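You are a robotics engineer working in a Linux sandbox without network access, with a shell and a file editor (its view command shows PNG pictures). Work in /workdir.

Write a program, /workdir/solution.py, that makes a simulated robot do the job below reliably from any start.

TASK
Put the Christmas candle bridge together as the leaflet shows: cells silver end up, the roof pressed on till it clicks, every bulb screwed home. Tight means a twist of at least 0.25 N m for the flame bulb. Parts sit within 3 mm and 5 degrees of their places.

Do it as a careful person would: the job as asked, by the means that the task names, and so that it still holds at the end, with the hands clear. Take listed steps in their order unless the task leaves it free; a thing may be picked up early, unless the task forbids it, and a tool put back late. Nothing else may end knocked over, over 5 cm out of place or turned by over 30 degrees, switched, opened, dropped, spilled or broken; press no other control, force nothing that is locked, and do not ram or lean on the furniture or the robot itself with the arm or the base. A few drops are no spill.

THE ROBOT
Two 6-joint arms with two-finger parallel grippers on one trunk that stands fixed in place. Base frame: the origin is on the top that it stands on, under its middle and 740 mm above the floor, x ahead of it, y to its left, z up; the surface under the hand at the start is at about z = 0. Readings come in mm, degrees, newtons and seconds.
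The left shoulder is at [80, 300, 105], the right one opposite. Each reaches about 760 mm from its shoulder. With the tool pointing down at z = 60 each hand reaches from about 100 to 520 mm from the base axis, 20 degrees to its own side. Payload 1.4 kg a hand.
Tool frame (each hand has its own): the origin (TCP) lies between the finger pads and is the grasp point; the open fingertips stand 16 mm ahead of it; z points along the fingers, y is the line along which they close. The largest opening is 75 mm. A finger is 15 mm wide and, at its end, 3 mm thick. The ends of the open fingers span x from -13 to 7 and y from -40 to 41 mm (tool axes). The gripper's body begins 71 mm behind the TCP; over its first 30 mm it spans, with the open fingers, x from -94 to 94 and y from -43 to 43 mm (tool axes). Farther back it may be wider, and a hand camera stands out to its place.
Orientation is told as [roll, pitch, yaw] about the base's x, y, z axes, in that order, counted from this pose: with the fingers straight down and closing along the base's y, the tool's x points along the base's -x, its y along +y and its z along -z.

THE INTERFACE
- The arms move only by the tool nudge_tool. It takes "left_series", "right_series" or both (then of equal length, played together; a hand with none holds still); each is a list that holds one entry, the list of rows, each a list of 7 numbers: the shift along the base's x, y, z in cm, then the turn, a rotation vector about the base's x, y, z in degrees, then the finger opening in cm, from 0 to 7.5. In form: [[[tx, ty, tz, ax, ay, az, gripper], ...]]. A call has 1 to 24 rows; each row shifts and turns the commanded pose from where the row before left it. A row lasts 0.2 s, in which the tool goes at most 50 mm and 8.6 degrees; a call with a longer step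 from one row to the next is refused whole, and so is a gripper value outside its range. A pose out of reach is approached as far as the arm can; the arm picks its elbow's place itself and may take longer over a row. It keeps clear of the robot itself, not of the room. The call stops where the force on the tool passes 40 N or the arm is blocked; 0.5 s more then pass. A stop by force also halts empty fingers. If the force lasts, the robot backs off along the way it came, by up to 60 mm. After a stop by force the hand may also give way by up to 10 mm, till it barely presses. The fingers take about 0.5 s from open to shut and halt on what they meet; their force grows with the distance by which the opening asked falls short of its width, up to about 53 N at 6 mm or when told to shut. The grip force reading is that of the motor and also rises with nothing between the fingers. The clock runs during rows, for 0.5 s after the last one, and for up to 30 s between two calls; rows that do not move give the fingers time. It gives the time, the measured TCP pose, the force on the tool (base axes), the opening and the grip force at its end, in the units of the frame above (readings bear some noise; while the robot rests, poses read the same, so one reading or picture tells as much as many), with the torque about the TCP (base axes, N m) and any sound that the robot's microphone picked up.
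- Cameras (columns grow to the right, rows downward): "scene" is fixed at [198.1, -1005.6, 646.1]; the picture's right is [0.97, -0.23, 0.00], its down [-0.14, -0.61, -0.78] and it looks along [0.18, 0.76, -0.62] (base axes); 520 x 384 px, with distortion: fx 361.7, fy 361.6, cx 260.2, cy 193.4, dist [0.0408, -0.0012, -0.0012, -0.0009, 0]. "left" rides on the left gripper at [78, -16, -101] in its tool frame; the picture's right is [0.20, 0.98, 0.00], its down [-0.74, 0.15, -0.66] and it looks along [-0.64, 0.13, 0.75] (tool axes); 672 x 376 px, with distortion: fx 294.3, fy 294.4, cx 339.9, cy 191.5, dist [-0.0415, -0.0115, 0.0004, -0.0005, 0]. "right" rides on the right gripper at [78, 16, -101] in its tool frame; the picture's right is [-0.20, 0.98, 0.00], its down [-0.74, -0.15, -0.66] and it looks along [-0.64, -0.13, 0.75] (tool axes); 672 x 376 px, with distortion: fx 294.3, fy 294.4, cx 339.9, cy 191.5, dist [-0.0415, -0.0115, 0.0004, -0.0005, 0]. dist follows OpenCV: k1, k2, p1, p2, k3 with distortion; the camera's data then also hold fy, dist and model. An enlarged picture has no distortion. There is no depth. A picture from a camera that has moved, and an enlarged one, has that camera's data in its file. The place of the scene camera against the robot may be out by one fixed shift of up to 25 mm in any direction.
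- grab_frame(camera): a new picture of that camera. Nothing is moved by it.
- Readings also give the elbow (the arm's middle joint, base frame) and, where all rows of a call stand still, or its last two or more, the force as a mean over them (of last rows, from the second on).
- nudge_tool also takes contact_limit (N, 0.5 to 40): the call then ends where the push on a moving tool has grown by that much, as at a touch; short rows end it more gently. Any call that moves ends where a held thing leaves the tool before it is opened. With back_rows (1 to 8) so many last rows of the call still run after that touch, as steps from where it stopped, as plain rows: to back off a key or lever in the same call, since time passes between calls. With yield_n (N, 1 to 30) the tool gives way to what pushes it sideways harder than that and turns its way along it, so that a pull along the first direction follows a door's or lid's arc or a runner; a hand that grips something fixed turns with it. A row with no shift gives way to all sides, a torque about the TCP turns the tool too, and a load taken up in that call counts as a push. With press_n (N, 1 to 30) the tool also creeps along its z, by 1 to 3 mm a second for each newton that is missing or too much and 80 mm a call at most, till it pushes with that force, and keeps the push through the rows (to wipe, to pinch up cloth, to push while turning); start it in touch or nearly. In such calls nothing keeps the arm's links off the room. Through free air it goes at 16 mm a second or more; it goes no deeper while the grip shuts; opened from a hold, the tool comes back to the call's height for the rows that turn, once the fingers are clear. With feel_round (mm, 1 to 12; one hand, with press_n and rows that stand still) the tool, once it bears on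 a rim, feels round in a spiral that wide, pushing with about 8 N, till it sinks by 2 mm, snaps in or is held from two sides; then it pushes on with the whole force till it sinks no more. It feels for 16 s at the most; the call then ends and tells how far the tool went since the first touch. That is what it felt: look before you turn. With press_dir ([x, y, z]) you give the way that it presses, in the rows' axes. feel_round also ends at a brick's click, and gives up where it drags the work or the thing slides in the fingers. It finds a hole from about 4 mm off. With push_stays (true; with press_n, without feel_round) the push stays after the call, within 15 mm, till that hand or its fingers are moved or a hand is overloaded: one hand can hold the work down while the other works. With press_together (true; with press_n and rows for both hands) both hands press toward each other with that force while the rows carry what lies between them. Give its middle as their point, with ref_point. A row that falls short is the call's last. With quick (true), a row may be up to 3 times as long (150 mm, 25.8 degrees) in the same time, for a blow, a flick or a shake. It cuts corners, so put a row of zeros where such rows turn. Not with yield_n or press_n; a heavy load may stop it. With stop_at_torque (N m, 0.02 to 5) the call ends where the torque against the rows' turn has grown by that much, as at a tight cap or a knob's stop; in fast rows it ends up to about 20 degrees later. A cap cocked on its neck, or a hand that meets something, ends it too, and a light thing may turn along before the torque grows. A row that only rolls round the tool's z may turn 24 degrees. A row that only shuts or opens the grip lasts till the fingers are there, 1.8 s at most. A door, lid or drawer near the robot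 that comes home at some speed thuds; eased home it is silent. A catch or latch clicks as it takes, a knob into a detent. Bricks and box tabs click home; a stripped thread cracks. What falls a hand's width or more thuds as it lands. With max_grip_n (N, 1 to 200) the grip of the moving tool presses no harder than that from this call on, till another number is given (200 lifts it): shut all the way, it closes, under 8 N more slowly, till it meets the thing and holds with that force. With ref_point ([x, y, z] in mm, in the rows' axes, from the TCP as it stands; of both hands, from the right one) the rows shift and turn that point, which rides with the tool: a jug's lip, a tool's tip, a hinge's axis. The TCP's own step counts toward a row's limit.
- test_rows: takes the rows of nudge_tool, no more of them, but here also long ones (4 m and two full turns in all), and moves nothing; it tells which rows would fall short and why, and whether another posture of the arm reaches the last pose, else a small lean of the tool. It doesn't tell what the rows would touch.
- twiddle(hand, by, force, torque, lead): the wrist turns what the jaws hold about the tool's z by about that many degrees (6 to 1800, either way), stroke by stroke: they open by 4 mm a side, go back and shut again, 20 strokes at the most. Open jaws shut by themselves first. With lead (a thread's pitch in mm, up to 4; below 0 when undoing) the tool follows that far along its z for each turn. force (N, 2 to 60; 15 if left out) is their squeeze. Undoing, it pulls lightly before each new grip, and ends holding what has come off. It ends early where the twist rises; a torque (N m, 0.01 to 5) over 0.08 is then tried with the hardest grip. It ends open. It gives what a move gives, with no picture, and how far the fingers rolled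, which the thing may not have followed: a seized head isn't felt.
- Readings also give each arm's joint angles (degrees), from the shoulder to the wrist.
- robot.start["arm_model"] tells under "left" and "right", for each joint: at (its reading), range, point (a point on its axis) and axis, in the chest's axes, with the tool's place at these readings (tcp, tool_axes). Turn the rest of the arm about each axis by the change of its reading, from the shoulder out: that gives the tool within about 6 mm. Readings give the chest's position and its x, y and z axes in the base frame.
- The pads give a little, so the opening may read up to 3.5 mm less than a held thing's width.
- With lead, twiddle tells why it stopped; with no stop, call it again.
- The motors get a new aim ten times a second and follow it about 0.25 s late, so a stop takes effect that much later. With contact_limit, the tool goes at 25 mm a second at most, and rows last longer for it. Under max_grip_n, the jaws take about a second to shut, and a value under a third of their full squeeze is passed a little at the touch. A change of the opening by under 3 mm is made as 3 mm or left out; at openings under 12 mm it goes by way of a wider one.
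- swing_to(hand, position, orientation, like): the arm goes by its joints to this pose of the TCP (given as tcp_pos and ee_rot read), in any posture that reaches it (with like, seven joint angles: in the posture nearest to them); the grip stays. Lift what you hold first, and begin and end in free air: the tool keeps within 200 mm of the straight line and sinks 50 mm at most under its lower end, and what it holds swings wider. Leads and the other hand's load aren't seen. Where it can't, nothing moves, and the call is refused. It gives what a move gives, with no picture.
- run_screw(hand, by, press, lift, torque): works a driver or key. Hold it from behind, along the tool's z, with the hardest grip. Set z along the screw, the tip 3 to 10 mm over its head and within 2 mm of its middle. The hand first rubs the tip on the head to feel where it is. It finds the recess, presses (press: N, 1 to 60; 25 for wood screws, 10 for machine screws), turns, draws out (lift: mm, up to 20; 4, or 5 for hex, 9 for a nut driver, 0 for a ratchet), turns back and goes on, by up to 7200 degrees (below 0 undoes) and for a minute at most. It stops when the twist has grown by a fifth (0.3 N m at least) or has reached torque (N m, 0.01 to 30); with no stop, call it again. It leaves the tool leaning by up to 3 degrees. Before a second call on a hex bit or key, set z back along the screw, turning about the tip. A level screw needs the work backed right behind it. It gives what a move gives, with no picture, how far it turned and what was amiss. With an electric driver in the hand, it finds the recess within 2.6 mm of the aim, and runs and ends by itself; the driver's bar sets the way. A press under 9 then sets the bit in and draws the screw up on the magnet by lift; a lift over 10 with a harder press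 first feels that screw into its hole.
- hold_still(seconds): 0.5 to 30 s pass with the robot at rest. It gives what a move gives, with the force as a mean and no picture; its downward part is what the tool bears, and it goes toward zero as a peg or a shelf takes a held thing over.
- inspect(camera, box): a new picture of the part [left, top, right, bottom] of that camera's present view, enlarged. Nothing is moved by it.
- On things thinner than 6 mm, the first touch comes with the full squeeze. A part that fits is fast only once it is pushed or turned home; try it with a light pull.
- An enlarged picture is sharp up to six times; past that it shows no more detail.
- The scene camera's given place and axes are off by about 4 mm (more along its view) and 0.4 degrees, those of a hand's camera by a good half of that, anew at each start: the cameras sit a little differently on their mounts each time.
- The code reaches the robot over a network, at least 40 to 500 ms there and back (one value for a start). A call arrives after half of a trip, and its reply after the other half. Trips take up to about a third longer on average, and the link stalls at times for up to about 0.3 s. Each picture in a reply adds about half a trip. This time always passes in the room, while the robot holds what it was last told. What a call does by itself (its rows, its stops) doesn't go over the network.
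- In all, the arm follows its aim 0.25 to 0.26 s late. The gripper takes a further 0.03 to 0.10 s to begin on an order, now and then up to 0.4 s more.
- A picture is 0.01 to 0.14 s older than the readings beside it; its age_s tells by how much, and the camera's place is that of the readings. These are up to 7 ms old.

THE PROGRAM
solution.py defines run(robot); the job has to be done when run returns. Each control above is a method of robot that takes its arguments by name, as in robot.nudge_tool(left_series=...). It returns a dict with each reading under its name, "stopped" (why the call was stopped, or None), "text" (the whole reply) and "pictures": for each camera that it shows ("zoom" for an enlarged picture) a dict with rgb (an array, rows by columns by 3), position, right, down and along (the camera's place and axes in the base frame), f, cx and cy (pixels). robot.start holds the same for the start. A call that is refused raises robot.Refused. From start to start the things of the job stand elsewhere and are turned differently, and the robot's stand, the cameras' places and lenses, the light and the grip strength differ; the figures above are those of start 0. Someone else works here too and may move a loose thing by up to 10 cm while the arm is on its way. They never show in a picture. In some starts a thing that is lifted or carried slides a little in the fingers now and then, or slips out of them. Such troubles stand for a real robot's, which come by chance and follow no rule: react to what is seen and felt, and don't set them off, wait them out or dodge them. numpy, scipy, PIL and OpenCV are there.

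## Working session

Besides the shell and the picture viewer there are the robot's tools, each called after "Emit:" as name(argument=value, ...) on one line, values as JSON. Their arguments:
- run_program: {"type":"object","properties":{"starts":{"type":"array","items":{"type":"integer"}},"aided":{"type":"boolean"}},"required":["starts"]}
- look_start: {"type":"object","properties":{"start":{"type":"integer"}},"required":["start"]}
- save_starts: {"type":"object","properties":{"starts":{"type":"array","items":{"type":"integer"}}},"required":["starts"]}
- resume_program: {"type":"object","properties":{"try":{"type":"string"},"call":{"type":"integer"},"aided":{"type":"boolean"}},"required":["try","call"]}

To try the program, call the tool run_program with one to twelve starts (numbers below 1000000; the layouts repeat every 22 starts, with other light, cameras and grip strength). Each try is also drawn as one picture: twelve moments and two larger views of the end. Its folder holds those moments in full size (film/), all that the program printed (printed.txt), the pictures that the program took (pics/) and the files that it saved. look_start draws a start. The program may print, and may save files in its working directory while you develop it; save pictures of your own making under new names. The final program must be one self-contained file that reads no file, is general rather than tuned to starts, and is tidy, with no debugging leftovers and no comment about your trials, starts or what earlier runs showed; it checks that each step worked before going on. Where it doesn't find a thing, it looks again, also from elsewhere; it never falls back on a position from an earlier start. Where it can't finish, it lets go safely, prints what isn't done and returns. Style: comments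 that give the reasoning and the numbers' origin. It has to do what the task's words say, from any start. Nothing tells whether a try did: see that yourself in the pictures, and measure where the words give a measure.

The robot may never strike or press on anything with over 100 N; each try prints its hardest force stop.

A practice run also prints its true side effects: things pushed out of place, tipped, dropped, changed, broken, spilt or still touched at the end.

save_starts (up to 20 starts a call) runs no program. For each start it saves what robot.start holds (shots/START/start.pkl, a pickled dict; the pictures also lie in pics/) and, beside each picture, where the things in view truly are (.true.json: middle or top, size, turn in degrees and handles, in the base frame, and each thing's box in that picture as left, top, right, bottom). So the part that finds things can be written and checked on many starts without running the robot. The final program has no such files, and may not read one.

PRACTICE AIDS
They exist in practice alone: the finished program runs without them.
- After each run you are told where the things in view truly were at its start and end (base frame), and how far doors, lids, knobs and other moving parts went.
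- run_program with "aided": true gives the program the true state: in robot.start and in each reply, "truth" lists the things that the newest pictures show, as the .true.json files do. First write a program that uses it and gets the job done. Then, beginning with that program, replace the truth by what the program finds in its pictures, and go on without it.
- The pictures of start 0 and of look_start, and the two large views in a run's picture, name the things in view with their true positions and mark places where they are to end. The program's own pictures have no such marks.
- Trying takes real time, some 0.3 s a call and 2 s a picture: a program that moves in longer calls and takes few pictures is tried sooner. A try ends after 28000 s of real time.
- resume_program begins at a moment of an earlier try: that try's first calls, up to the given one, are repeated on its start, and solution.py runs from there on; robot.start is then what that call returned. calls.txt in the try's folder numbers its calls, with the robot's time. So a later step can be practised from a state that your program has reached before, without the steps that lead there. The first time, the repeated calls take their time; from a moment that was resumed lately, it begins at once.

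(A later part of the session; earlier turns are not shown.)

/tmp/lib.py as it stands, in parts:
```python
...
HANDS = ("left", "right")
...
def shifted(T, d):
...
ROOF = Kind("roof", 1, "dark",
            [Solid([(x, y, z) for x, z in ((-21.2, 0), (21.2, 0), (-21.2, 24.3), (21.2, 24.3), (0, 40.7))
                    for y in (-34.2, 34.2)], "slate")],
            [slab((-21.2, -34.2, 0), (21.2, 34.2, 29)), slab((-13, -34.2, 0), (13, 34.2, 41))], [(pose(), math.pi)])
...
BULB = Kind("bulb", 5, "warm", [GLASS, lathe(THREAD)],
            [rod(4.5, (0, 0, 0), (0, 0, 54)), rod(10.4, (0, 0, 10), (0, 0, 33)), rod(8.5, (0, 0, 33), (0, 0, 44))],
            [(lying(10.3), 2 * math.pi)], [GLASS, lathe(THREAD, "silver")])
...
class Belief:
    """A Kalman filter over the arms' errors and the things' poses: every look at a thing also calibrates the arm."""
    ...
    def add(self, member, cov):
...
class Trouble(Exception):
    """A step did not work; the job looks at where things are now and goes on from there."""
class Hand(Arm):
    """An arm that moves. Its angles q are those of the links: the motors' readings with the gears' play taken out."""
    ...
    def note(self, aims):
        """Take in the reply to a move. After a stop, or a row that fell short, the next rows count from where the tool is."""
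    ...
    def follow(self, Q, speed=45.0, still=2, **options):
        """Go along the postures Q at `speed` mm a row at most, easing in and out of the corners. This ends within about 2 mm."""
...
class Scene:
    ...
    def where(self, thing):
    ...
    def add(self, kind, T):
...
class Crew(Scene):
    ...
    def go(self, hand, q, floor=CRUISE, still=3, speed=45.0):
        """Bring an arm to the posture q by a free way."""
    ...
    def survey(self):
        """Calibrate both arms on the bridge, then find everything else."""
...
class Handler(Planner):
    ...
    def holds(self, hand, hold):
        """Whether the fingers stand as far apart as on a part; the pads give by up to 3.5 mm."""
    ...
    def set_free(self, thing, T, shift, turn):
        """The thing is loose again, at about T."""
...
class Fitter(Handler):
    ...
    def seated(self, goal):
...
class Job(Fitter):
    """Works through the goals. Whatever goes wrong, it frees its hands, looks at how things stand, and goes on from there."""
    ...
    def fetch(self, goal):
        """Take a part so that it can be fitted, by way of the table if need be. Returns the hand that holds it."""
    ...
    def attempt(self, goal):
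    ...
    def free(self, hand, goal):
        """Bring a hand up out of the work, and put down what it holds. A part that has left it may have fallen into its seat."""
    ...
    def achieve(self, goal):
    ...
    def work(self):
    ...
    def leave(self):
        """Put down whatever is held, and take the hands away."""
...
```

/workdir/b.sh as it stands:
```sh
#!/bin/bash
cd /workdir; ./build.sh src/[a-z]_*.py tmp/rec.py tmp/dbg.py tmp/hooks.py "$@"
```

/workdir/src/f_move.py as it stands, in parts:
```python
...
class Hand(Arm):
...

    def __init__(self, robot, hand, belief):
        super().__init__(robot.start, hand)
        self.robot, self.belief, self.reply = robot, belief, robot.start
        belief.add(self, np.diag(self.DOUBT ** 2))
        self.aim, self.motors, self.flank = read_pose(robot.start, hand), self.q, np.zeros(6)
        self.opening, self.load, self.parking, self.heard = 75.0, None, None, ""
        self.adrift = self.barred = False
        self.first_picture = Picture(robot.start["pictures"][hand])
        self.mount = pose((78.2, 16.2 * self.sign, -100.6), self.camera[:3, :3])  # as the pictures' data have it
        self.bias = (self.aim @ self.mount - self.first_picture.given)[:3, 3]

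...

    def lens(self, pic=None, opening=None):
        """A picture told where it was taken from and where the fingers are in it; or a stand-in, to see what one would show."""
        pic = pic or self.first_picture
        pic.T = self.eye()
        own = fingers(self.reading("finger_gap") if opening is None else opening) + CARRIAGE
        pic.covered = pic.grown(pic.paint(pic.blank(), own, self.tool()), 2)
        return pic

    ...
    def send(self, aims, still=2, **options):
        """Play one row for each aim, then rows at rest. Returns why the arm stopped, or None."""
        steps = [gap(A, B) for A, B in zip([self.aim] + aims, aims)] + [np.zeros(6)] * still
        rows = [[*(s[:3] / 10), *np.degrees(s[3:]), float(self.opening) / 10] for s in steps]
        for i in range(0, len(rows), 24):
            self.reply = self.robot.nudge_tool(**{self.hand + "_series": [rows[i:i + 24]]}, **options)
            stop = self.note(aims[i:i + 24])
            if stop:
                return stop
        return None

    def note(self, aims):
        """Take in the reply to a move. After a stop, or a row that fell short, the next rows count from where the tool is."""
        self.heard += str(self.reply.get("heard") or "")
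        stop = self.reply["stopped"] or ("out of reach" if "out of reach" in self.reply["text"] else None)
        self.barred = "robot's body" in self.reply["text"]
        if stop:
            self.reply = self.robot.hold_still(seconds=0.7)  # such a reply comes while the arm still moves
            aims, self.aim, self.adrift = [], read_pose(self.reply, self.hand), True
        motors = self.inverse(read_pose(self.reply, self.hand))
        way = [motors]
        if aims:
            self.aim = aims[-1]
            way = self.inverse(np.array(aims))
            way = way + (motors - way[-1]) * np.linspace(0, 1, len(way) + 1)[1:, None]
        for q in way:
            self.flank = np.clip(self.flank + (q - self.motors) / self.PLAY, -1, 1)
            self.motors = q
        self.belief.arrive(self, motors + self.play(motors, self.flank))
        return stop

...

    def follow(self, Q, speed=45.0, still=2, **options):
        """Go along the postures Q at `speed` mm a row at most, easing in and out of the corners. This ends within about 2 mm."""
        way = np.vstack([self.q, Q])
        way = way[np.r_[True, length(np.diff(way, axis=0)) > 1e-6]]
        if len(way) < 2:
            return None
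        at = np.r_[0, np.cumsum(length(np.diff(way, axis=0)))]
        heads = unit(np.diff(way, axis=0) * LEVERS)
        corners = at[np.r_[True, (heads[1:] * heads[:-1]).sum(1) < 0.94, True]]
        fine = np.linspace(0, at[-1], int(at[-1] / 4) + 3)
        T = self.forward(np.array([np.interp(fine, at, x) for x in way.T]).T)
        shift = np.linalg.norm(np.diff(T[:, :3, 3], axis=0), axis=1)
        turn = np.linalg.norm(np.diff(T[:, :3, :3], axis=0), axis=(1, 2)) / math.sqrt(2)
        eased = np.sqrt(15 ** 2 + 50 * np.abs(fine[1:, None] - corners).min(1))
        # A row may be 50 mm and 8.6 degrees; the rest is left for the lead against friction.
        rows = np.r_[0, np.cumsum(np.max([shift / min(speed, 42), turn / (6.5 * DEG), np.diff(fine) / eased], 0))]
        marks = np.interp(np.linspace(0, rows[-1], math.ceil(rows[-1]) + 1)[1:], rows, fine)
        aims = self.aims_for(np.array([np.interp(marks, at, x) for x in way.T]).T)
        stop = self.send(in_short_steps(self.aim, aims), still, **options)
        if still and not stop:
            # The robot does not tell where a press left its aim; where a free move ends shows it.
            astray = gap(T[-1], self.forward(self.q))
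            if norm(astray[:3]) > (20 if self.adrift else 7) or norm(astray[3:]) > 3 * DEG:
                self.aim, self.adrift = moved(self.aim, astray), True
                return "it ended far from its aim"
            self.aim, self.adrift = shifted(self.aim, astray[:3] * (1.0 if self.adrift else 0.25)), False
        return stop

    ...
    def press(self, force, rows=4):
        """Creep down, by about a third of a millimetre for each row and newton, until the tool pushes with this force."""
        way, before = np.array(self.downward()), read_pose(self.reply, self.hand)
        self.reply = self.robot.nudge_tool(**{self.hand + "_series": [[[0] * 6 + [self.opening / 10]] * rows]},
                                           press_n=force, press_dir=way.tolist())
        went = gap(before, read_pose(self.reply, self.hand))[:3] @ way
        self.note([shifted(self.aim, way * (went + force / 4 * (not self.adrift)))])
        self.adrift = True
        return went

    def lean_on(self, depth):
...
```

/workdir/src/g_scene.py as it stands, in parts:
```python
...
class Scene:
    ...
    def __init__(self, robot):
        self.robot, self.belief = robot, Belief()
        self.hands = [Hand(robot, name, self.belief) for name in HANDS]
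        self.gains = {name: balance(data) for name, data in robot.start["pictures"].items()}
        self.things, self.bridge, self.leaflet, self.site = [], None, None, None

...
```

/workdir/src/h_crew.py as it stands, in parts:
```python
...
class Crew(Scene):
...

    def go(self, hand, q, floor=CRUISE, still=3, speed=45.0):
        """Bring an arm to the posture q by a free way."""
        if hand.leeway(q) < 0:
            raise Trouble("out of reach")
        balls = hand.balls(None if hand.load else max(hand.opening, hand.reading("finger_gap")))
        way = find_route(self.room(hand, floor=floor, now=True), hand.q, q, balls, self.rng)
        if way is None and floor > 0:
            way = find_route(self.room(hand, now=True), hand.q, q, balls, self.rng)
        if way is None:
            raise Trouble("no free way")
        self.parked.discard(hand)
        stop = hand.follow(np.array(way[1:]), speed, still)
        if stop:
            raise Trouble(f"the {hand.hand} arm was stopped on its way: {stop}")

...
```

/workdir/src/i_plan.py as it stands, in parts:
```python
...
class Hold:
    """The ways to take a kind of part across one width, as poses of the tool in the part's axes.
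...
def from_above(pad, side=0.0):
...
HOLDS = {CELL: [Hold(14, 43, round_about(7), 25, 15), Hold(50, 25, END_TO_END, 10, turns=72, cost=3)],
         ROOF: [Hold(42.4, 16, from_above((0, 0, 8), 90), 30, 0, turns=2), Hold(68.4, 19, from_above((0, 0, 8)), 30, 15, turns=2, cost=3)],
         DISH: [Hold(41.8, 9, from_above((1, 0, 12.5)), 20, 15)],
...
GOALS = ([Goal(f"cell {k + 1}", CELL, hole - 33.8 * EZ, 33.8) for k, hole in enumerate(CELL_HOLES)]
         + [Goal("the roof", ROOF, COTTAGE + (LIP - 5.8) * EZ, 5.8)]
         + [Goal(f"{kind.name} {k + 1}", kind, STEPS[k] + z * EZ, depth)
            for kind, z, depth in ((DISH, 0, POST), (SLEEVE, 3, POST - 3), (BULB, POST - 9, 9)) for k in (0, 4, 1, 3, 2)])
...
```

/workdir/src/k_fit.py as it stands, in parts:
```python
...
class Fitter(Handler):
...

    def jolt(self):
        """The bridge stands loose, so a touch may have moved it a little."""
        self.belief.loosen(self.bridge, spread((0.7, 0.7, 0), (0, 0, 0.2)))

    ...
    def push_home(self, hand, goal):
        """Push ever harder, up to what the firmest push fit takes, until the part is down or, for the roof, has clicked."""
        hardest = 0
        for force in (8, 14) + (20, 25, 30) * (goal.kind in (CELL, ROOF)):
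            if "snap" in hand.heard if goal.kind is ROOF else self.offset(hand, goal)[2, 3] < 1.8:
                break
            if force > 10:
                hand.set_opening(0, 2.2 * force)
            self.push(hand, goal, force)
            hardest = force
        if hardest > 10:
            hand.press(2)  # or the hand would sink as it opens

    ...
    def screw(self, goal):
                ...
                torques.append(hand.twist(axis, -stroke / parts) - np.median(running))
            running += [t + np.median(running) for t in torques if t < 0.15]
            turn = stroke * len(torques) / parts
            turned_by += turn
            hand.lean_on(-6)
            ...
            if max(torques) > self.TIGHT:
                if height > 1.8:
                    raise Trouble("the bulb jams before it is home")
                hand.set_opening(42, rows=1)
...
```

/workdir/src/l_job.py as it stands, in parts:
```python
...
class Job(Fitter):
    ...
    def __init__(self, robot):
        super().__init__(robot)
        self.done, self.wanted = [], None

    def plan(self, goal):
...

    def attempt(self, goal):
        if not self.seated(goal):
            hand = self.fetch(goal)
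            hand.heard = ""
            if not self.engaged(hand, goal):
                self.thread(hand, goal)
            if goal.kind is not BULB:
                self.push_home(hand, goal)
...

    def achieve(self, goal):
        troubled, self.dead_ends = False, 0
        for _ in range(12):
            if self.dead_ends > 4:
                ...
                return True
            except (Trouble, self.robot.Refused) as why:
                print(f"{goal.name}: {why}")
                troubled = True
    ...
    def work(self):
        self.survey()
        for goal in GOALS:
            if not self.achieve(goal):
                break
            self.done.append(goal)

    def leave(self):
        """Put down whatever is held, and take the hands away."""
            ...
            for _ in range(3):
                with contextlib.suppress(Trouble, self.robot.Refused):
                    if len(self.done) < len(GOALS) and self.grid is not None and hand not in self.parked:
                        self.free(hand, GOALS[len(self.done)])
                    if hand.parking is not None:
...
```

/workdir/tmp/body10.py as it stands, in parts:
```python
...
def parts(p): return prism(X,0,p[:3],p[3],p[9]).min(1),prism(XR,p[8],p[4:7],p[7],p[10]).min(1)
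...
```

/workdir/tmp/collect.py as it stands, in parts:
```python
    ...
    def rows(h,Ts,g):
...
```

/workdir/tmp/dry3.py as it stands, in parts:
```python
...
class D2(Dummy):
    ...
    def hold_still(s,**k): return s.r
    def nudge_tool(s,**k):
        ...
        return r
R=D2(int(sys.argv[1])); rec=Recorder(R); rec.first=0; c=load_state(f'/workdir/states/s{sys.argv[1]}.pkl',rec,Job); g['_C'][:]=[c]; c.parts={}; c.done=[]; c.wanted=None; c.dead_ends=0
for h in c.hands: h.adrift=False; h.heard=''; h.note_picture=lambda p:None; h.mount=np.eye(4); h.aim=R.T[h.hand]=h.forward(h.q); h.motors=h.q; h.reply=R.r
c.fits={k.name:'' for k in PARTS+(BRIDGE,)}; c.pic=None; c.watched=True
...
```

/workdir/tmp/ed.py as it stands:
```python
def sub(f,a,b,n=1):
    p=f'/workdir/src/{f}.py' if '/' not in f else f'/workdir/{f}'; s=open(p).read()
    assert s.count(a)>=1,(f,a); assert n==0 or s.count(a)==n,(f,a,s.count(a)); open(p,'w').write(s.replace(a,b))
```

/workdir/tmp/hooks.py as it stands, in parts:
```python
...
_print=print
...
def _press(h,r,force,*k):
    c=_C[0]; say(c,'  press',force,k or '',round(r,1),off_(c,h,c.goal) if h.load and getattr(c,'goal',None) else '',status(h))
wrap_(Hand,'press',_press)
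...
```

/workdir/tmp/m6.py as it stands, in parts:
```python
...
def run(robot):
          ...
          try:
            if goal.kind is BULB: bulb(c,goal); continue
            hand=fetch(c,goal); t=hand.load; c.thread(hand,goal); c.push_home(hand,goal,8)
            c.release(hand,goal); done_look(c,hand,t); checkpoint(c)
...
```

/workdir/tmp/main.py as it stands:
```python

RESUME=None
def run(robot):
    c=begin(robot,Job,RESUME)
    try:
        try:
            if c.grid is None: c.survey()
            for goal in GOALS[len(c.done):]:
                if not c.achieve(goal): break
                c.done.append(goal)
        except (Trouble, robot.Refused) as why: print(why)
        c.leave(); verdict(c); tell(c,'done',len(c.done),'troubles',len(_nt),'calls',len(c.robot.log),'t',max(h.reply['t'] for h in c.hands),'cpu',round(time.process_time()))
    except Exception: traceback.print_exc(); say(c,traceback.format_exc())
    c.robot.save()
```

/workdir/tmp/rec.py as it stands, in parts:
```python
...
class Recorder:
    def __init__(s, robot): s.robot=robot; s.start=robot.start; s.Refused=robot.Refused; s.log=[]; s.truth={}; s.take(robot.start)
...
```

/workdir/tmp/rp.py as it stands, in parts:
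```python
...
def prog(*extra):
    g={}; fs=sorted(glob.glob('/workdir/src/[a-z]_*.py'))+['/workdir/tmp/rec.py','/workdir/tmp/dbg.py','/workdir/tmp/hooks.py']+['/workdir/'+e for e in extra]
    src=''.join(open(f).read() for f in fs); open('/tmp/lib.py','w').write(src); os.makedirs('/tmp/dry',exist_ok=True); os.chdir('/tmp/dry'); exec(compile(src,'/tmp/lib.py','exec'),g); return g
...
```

```bash
cd /workdir && cat > tmp/e1.py <<'E'
from ed import sub
# sounds are shared by both hands
sub('f_move','''    def __init__(self, robot, hand, belief):
        super().__init__(robot.start, hand)
        self.robot, self.belief, self.reply = robot, belief, robot.start
''','''    def __init__(self, robot, hand, belief, sounds):
        super().__init__(robot.start, hand)
        self.robot, self.belief, self.sounds, self.reply = robot, belief, sounds, robot.start
''')
sub('f_move','''        self.opening, self.load, self.parking, self.heard = 75.0, None, None, ""
        self.adrift = self.barred = False
''','''        self.opening, self.load, self.parking = 75.0, None, None
        self.adrift = False  # whether a stop or a press has left it unclear where the robot's own aim is
        self.barred = False  # whether the last move was cut short to keep off the robot's body
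''')
sub('f_move','''    def lens(self, pic=None''','''    def call(self, control, **arguments):
        self.reply = control(**arguments)
        if self.reply.get("heard"):
            self.sounds.append(str(self.reply["heard"]))

    def lens(self, pic=None''')
sub('f_move','''            self.reply = self.robot.nudge_tool(**{self.hand + "_series": [rows[i:i + 24]]}, **options)''','''            self.call(self.robot.nudge_tool, **{self.hand + "_series": [rows[i:i + 24]]}, **options)''')
sub('f_move','''        self.heard += str(self.reply.get("heard") or "")
''','')
sub('f_move','''            self.reply = self.robot.hold_still(seconds=0.7)''','''            self.call(self.robot.hold_still, seconds=0.7)''')
sub('f_move','''        self.reply = self.robot.nudge_tool(**{self.hand + "_series": [[[0] * 6 + [self.opening / 10]] * rows]},
                                           press_n=force, press_dir=way.tolist())''','''        self.call(self.robot.nudge_tool, **{self.hand + "_series": [[[0] * 6 + [self.opening / 10]] * rows]},
                  press_n=force, press_dir=way.tolist())''')
sub('f_move','''        self.note([shifted(self.aim, way * (went + force / 4 * (not self.adrift)))])
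        self.adrift = True
        return went
''','''        self.note([shifted(self.aim, way * (went + force / 4 * (not self.adrift)))])
        self.adrift = True
''')
sub('f_move','def follow(self, Q, speed=45.0, still=2, **options):','def follow(self, Q, speed=42.0, still=2):')
sub('f_move','shift / min(speed, 42)','shift / speed')
sub('f_move','aims), still, **options)','aims), still)')
sub('h_crew','def go(self, hand, q, floor=CRUISE, still=3, speed=45.0):','def go(self, hand, q, floor=CRUISE, still=3):')
sub('h_crew','np.array(way[1:]), speed, still)','np.array(way[1:]), still=still)')
sub('g_scene','''        self.robot, self.belief = robot, Belief()
        self.hands = [Hand(robot, name, self.belief) for name in HANDS]''','''        self.robot, self.belief, self.sounds = robot, Belief(), []
        self.hands = [Hand(robot, name, self.belief, self.sounds) for name in HANDS]''')
sub('k_fit','''    def jolt(self):''','''    def clicked(self):
        """Whether the roof's catch holds. It goes only a millimetre, too little to see, but snaps as it takes and pops as it parts."""
        heard = " ".join(self.sounds)
        return max(heard.rfind("snap"), heard.rfind("click")) > heard.rfind("pop")

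    def jolt(self):''')
sub('k_fit','''if "snap" in hand.heard if goal.kind is ROOF''','''if self.clicked() if goal.kind is ROOF''')
sub('k_fit','''                if height > 1.8:
''','''                if height > 2.6:
''')
sub('l_job','''    def attempt(self, goal):
        if not self.seated(goal):
            hand = self.fetch(goal)
            hand.heard = ""
''','''    def attempt(self, goal):
        """One go at a goal, from whatever state the last one has left."""
        if goal.kind is ROOF and self.seated(goal) and not self.clicked():
            self.set_free(self.parts[goal], self.where(self.parts[goal]), 1.5, 2)
        if not self.seated(goal):
            hand = self.fetch(goal)
''')
sub('l_job','''        if goal.kind is BULB:
            self.wanted = self.parts[goal]''','''        if goal.kind is ROOF and not self.clicked():
            raise Trouble("its catch does not hold")
        if goal.kind is BULB:
            self.wanted = self.parts[goal]''')
sub('l_job','''    def achieve(self, goal):
        troubled''','''    def achieve(self, goal):
        """Go at a goal until it is met; false after twelve goes, or when even the most daring ways lead nowhere."""
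        troubled''')
sub('l_job','''            except (Trouble, self.robot.Refused) as why:
                print(f"{goal.name}: {why}")''','''            except self.faults as why:
                print(f"{goal.name}: {why}")''')
sub('l_job','''        self.done, self.wanted = [], None
''','''        self.done, self.wanted = set(), None
        # An odd picture or posture may also leave a sum without an answer; that is dealt with like any other trouble.
        self.faults = (Trouble, robot.Refused, ArithmeticError, ValueError, IndexError, cv2.error)

    def open_goals(self):
        return [goal for goal in GOALS if goal not in self.done or goal.kind is ROOF and not self.clicked()]
''')
sub('l_job','''        self.survey()
        for goal in GOALS:
            if not self.achieve(goal):
                break
            self.done.append(goal)
''','''        self.survey()
        while self.open_goals():
            goal = self.open_goals()[0]
            if not self.achieve(goal):
                break
            self.done.add(goal)
''')
sub('l_job','''                with contextlib.suppress(Trouble, self.robot.Refused):
                    if len(self.done) < len(GOALS) and self.grid is not None and hand not in self.parked:
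                        self.free(hand, GOALS[len(self.done)])''','''                with contextlib.suppress(*self.faults):
                    if self.open_goals() and self.grid is not None and hand not in self.parked:
                        self.free(hand, self.open_goals()[0])''')
sub('i_plan','''         ROOF: [Hold(42.4, 16, from_above((0, 0, 8), 90), 30, 0, turns=2), Hold(68.4, 19, from_above((0, 0, 8)), 30, 15, turns=2, cost=3)],''',
'''         # Round the roof's length the jaws open too little to leave it without dragging it off its catch.
         ROOF: [Hold(42.4, 16, from_above((0, 0, 8), 90), 30, 0, turns=2), Hold(68.4, 19, from_above((0, 0, 8)), 30, turns=2, cost=3)],''')
open('/workdir/src/z_run.txt','w').write('''

def run(robot):
    job = Job(robot)
    try:
        job.work()
    except job.faults as why:
        print(why)
    job.leave()
    left = [goal.name for goal in job.open_goals()]
    print("Not done: " + ", ".join(left) if left else "The candle bridge is put together.")
''')
import re
for f in ('main','mainr'):
    p=f'/workdir/tmp/{f}.py'; s=open(p).read()
    s=s.replace('''            for goal in GOALS[len(c.done):]:
                if not c.achieve(goal): break
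                c.done.append(goal)
''','''            while c.open_goals():
                goal=c.open_goals()[0]
                if not c.achieve(goal): break
                c.done.add(goal)
''').replace("'troubles',len(_nt)","c.sounds,'troubles',len(_nt)")
    open(p,'w').write(s)
p='/workdir/tmp/hooks.py'; s=open(p).read()
s=s.replace("k or '',round(r,1),off_","k or '',off_")
s+='''
_ach=Job.achieve
_pr=print
def print(*a,**k):
    e=sys.exc_info()[1]
    if e is not None and not isinstance(e,Trouble): _print('FAULT',repr(e)[:200]); _pr('FAULT',traceback.format_exc())
    _pr(*a,**k)
import sys
'''
open(p,'w').write(s)
p='/workdir/tmp/dry3.py'; s=open(p).read()
s=s.replace("c.done=[];","c.done=set(); c.sounds=[]; c.faults=(Trouble,);").replace("h.heard=''","h.sounds=c.sounds")
open(p,'w').write(s)
E
./py tmp/e1.py && cat tmp/rec.py | head -60 && ./b.sh tmp/main.py && for k in 3 0; do ./py tmp/dry3.py $k; done
```

```text
# ---- development only: records every call with its reply
import pickle, time, traceback
class Recorder:
    def __init__(s, robot): s.robot=robot; s.start=robot.start; s.Refused=robot.Refused; s.log=[]; s.truth={}; s.take(robot.start)
    def take(s,r):
        for t in r.get('truth',[]): s.truth[t['name'],tuple(t['centre'])]=t
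    def __getattr__(s,name):
        def f(**k):
            r=getattr(s.robot,name)(**k); s.take(r); s.log.append((name,k,{**{a:b for a,b in r.items() if a!='truth'},'pictures':{c:{a:b for a,b in p.items() if a!='rgb'} for c,p in r.get('pictures',{}).items()}},s.state() if r.get('pictures') else None)); return r
        return f
    def state(s): return None
    def save(s,**k): pickle.dump(dict(**k,first=s.__dict__.get('first',0),start=s.start,log=s.log,truth=s.truth),open('log.pkl','wb'))
class _P(pickle.Pickler):
    def persistent_id(s,o):
        if isinstance(o,Kind): return ('kind',o.name)
        if isinstance(o,Recorder) or type(o).__name__=='Dummy': return ('robot',)
        if isinstance(o,type) and globals().get(o.__name__) is o: return ('class',o.__name__)
        if 'Hold' in globals() and isinstance(o,Hold): return ('hold',)+[(k.name,i) for k in HOLDS for i,h in enumerate(HOLDS[k]) if h is o][0]
        if 'Goal' in globals() and isinstance(o,Goal): return ('goal',o.name)
def dump_state(c,path):
    album,c.album=c.album,[]; shots=c.__dict__.pop('shots',None); per,c.perches=c.perches,{h:p[:1500].astype(np.float32) for h,p in c.perches.items()}
    with open(path,'wb') as f: _P(f).dump(c)
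    c.album=album; c.perches=per
    if shots: c.shots=shots
def load_state(path,robot,cls=None):
    kinds={k.name:k for k in PARTS+HOLDERS+(BRIDGE,LEAFLET)}
    class U(pickle.Unpickler):
        def persistent_load(s,p):
            return {'kind':lambda:kinds[p[1]],'robot':lambda:robot,'class':lambda:globals()[p[1]],'hold':lambda:HOLDS[kinds[p[1]]][p[2]],'goal':lambda:[g for g in GOALS if g.name==p[1]][0]}[p[0]]()
    c=U(open(path,'rb')).load()
    if cls: c.__class__=cls
    c.__dict__.setdefault('mishaps',[])
    for h in c.hands: h.__dict__.setdefault('barred',False)
    c.perches={h:p.astype(float) for h,p in c.perches.items()}
    return c
done 18 ['snap', 'snap', 'snap', 'snap', 'snap', 'snap', 'snap', 'snap', 'snap', 'snap', 'snap', 'snap', 'snap', 'snap', 'snap', 'snap'] troubles 0 calls 402 t 1 cpu 30
done 18 ['snap', 'snap', 'snap', 'snap', 'snap', 'snap', 'snap', 'snap', 'snap', 'snap', 'snap', 'snap', 'snap', 'snap', 'snap'] troubles 0 calls 379 t 1 cpu 25
```

```bash
cd /workdir && ls && wc -l src/* && df -h . | tail -1 && cat b.sh build.sh && cat tmp/main.py
```

```text
__pycache__
b.sh
build.sh
dev.py
kin.py
old
pics
py
runs
shapefit.py
shots
solution.py
src
start0
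states
tmp
tools.py
truth.py
   180 src/a_base.py
   377 src/b_track.py
   119 src/c_things.py
   143 src/d_belief.py
   152 src/e_room.py
   218 src/f_move.py
   279 src/g_scene.py
   243 src/h_crew.py
   235 src/i_plan.py
   174 src/j_hand.py
   258 src/k_fit.py
   150 src/l_job.py
    11 src/z_run.txt
  2539 total
/dev/vda        252G  9.8G   72G  13% /
#!/bin/bash
cd /workdir; ./build.sh src/[a-z]_*.py tmp/rec.py tmp/dbg.py tmp/hooks.py "$@"
#!/bin/bash
# usage: build.sh file... -> solution.py
cat "$@" > /workdir/solution.py; python3 -m py_compile /workdir/solution.py

RESUME=None
def run(robot):
    c=begin(robot,Job,RESUME)
    try:
        try:
            if c.grid is None: c.survey()
            while c.open_goals():
                goal=c.open_goals()[0]
                if not c.achieve(goal): break
                c.done.add(goal)
        except (Trouble, robot.Refused) as why: print(why)
        c.leave(); verdict(c); tell(c,'done',len(c.done),c.sounds,'troubles',len(_nt),'calls',len(c.robot.log),'t',max(h.reply['t'] for h in c.hands),'cpu',round(time.process_time()))
    except Exception: traceback.print_exc(); say(c,traceback.format_exc())
    c.robot.save()
```

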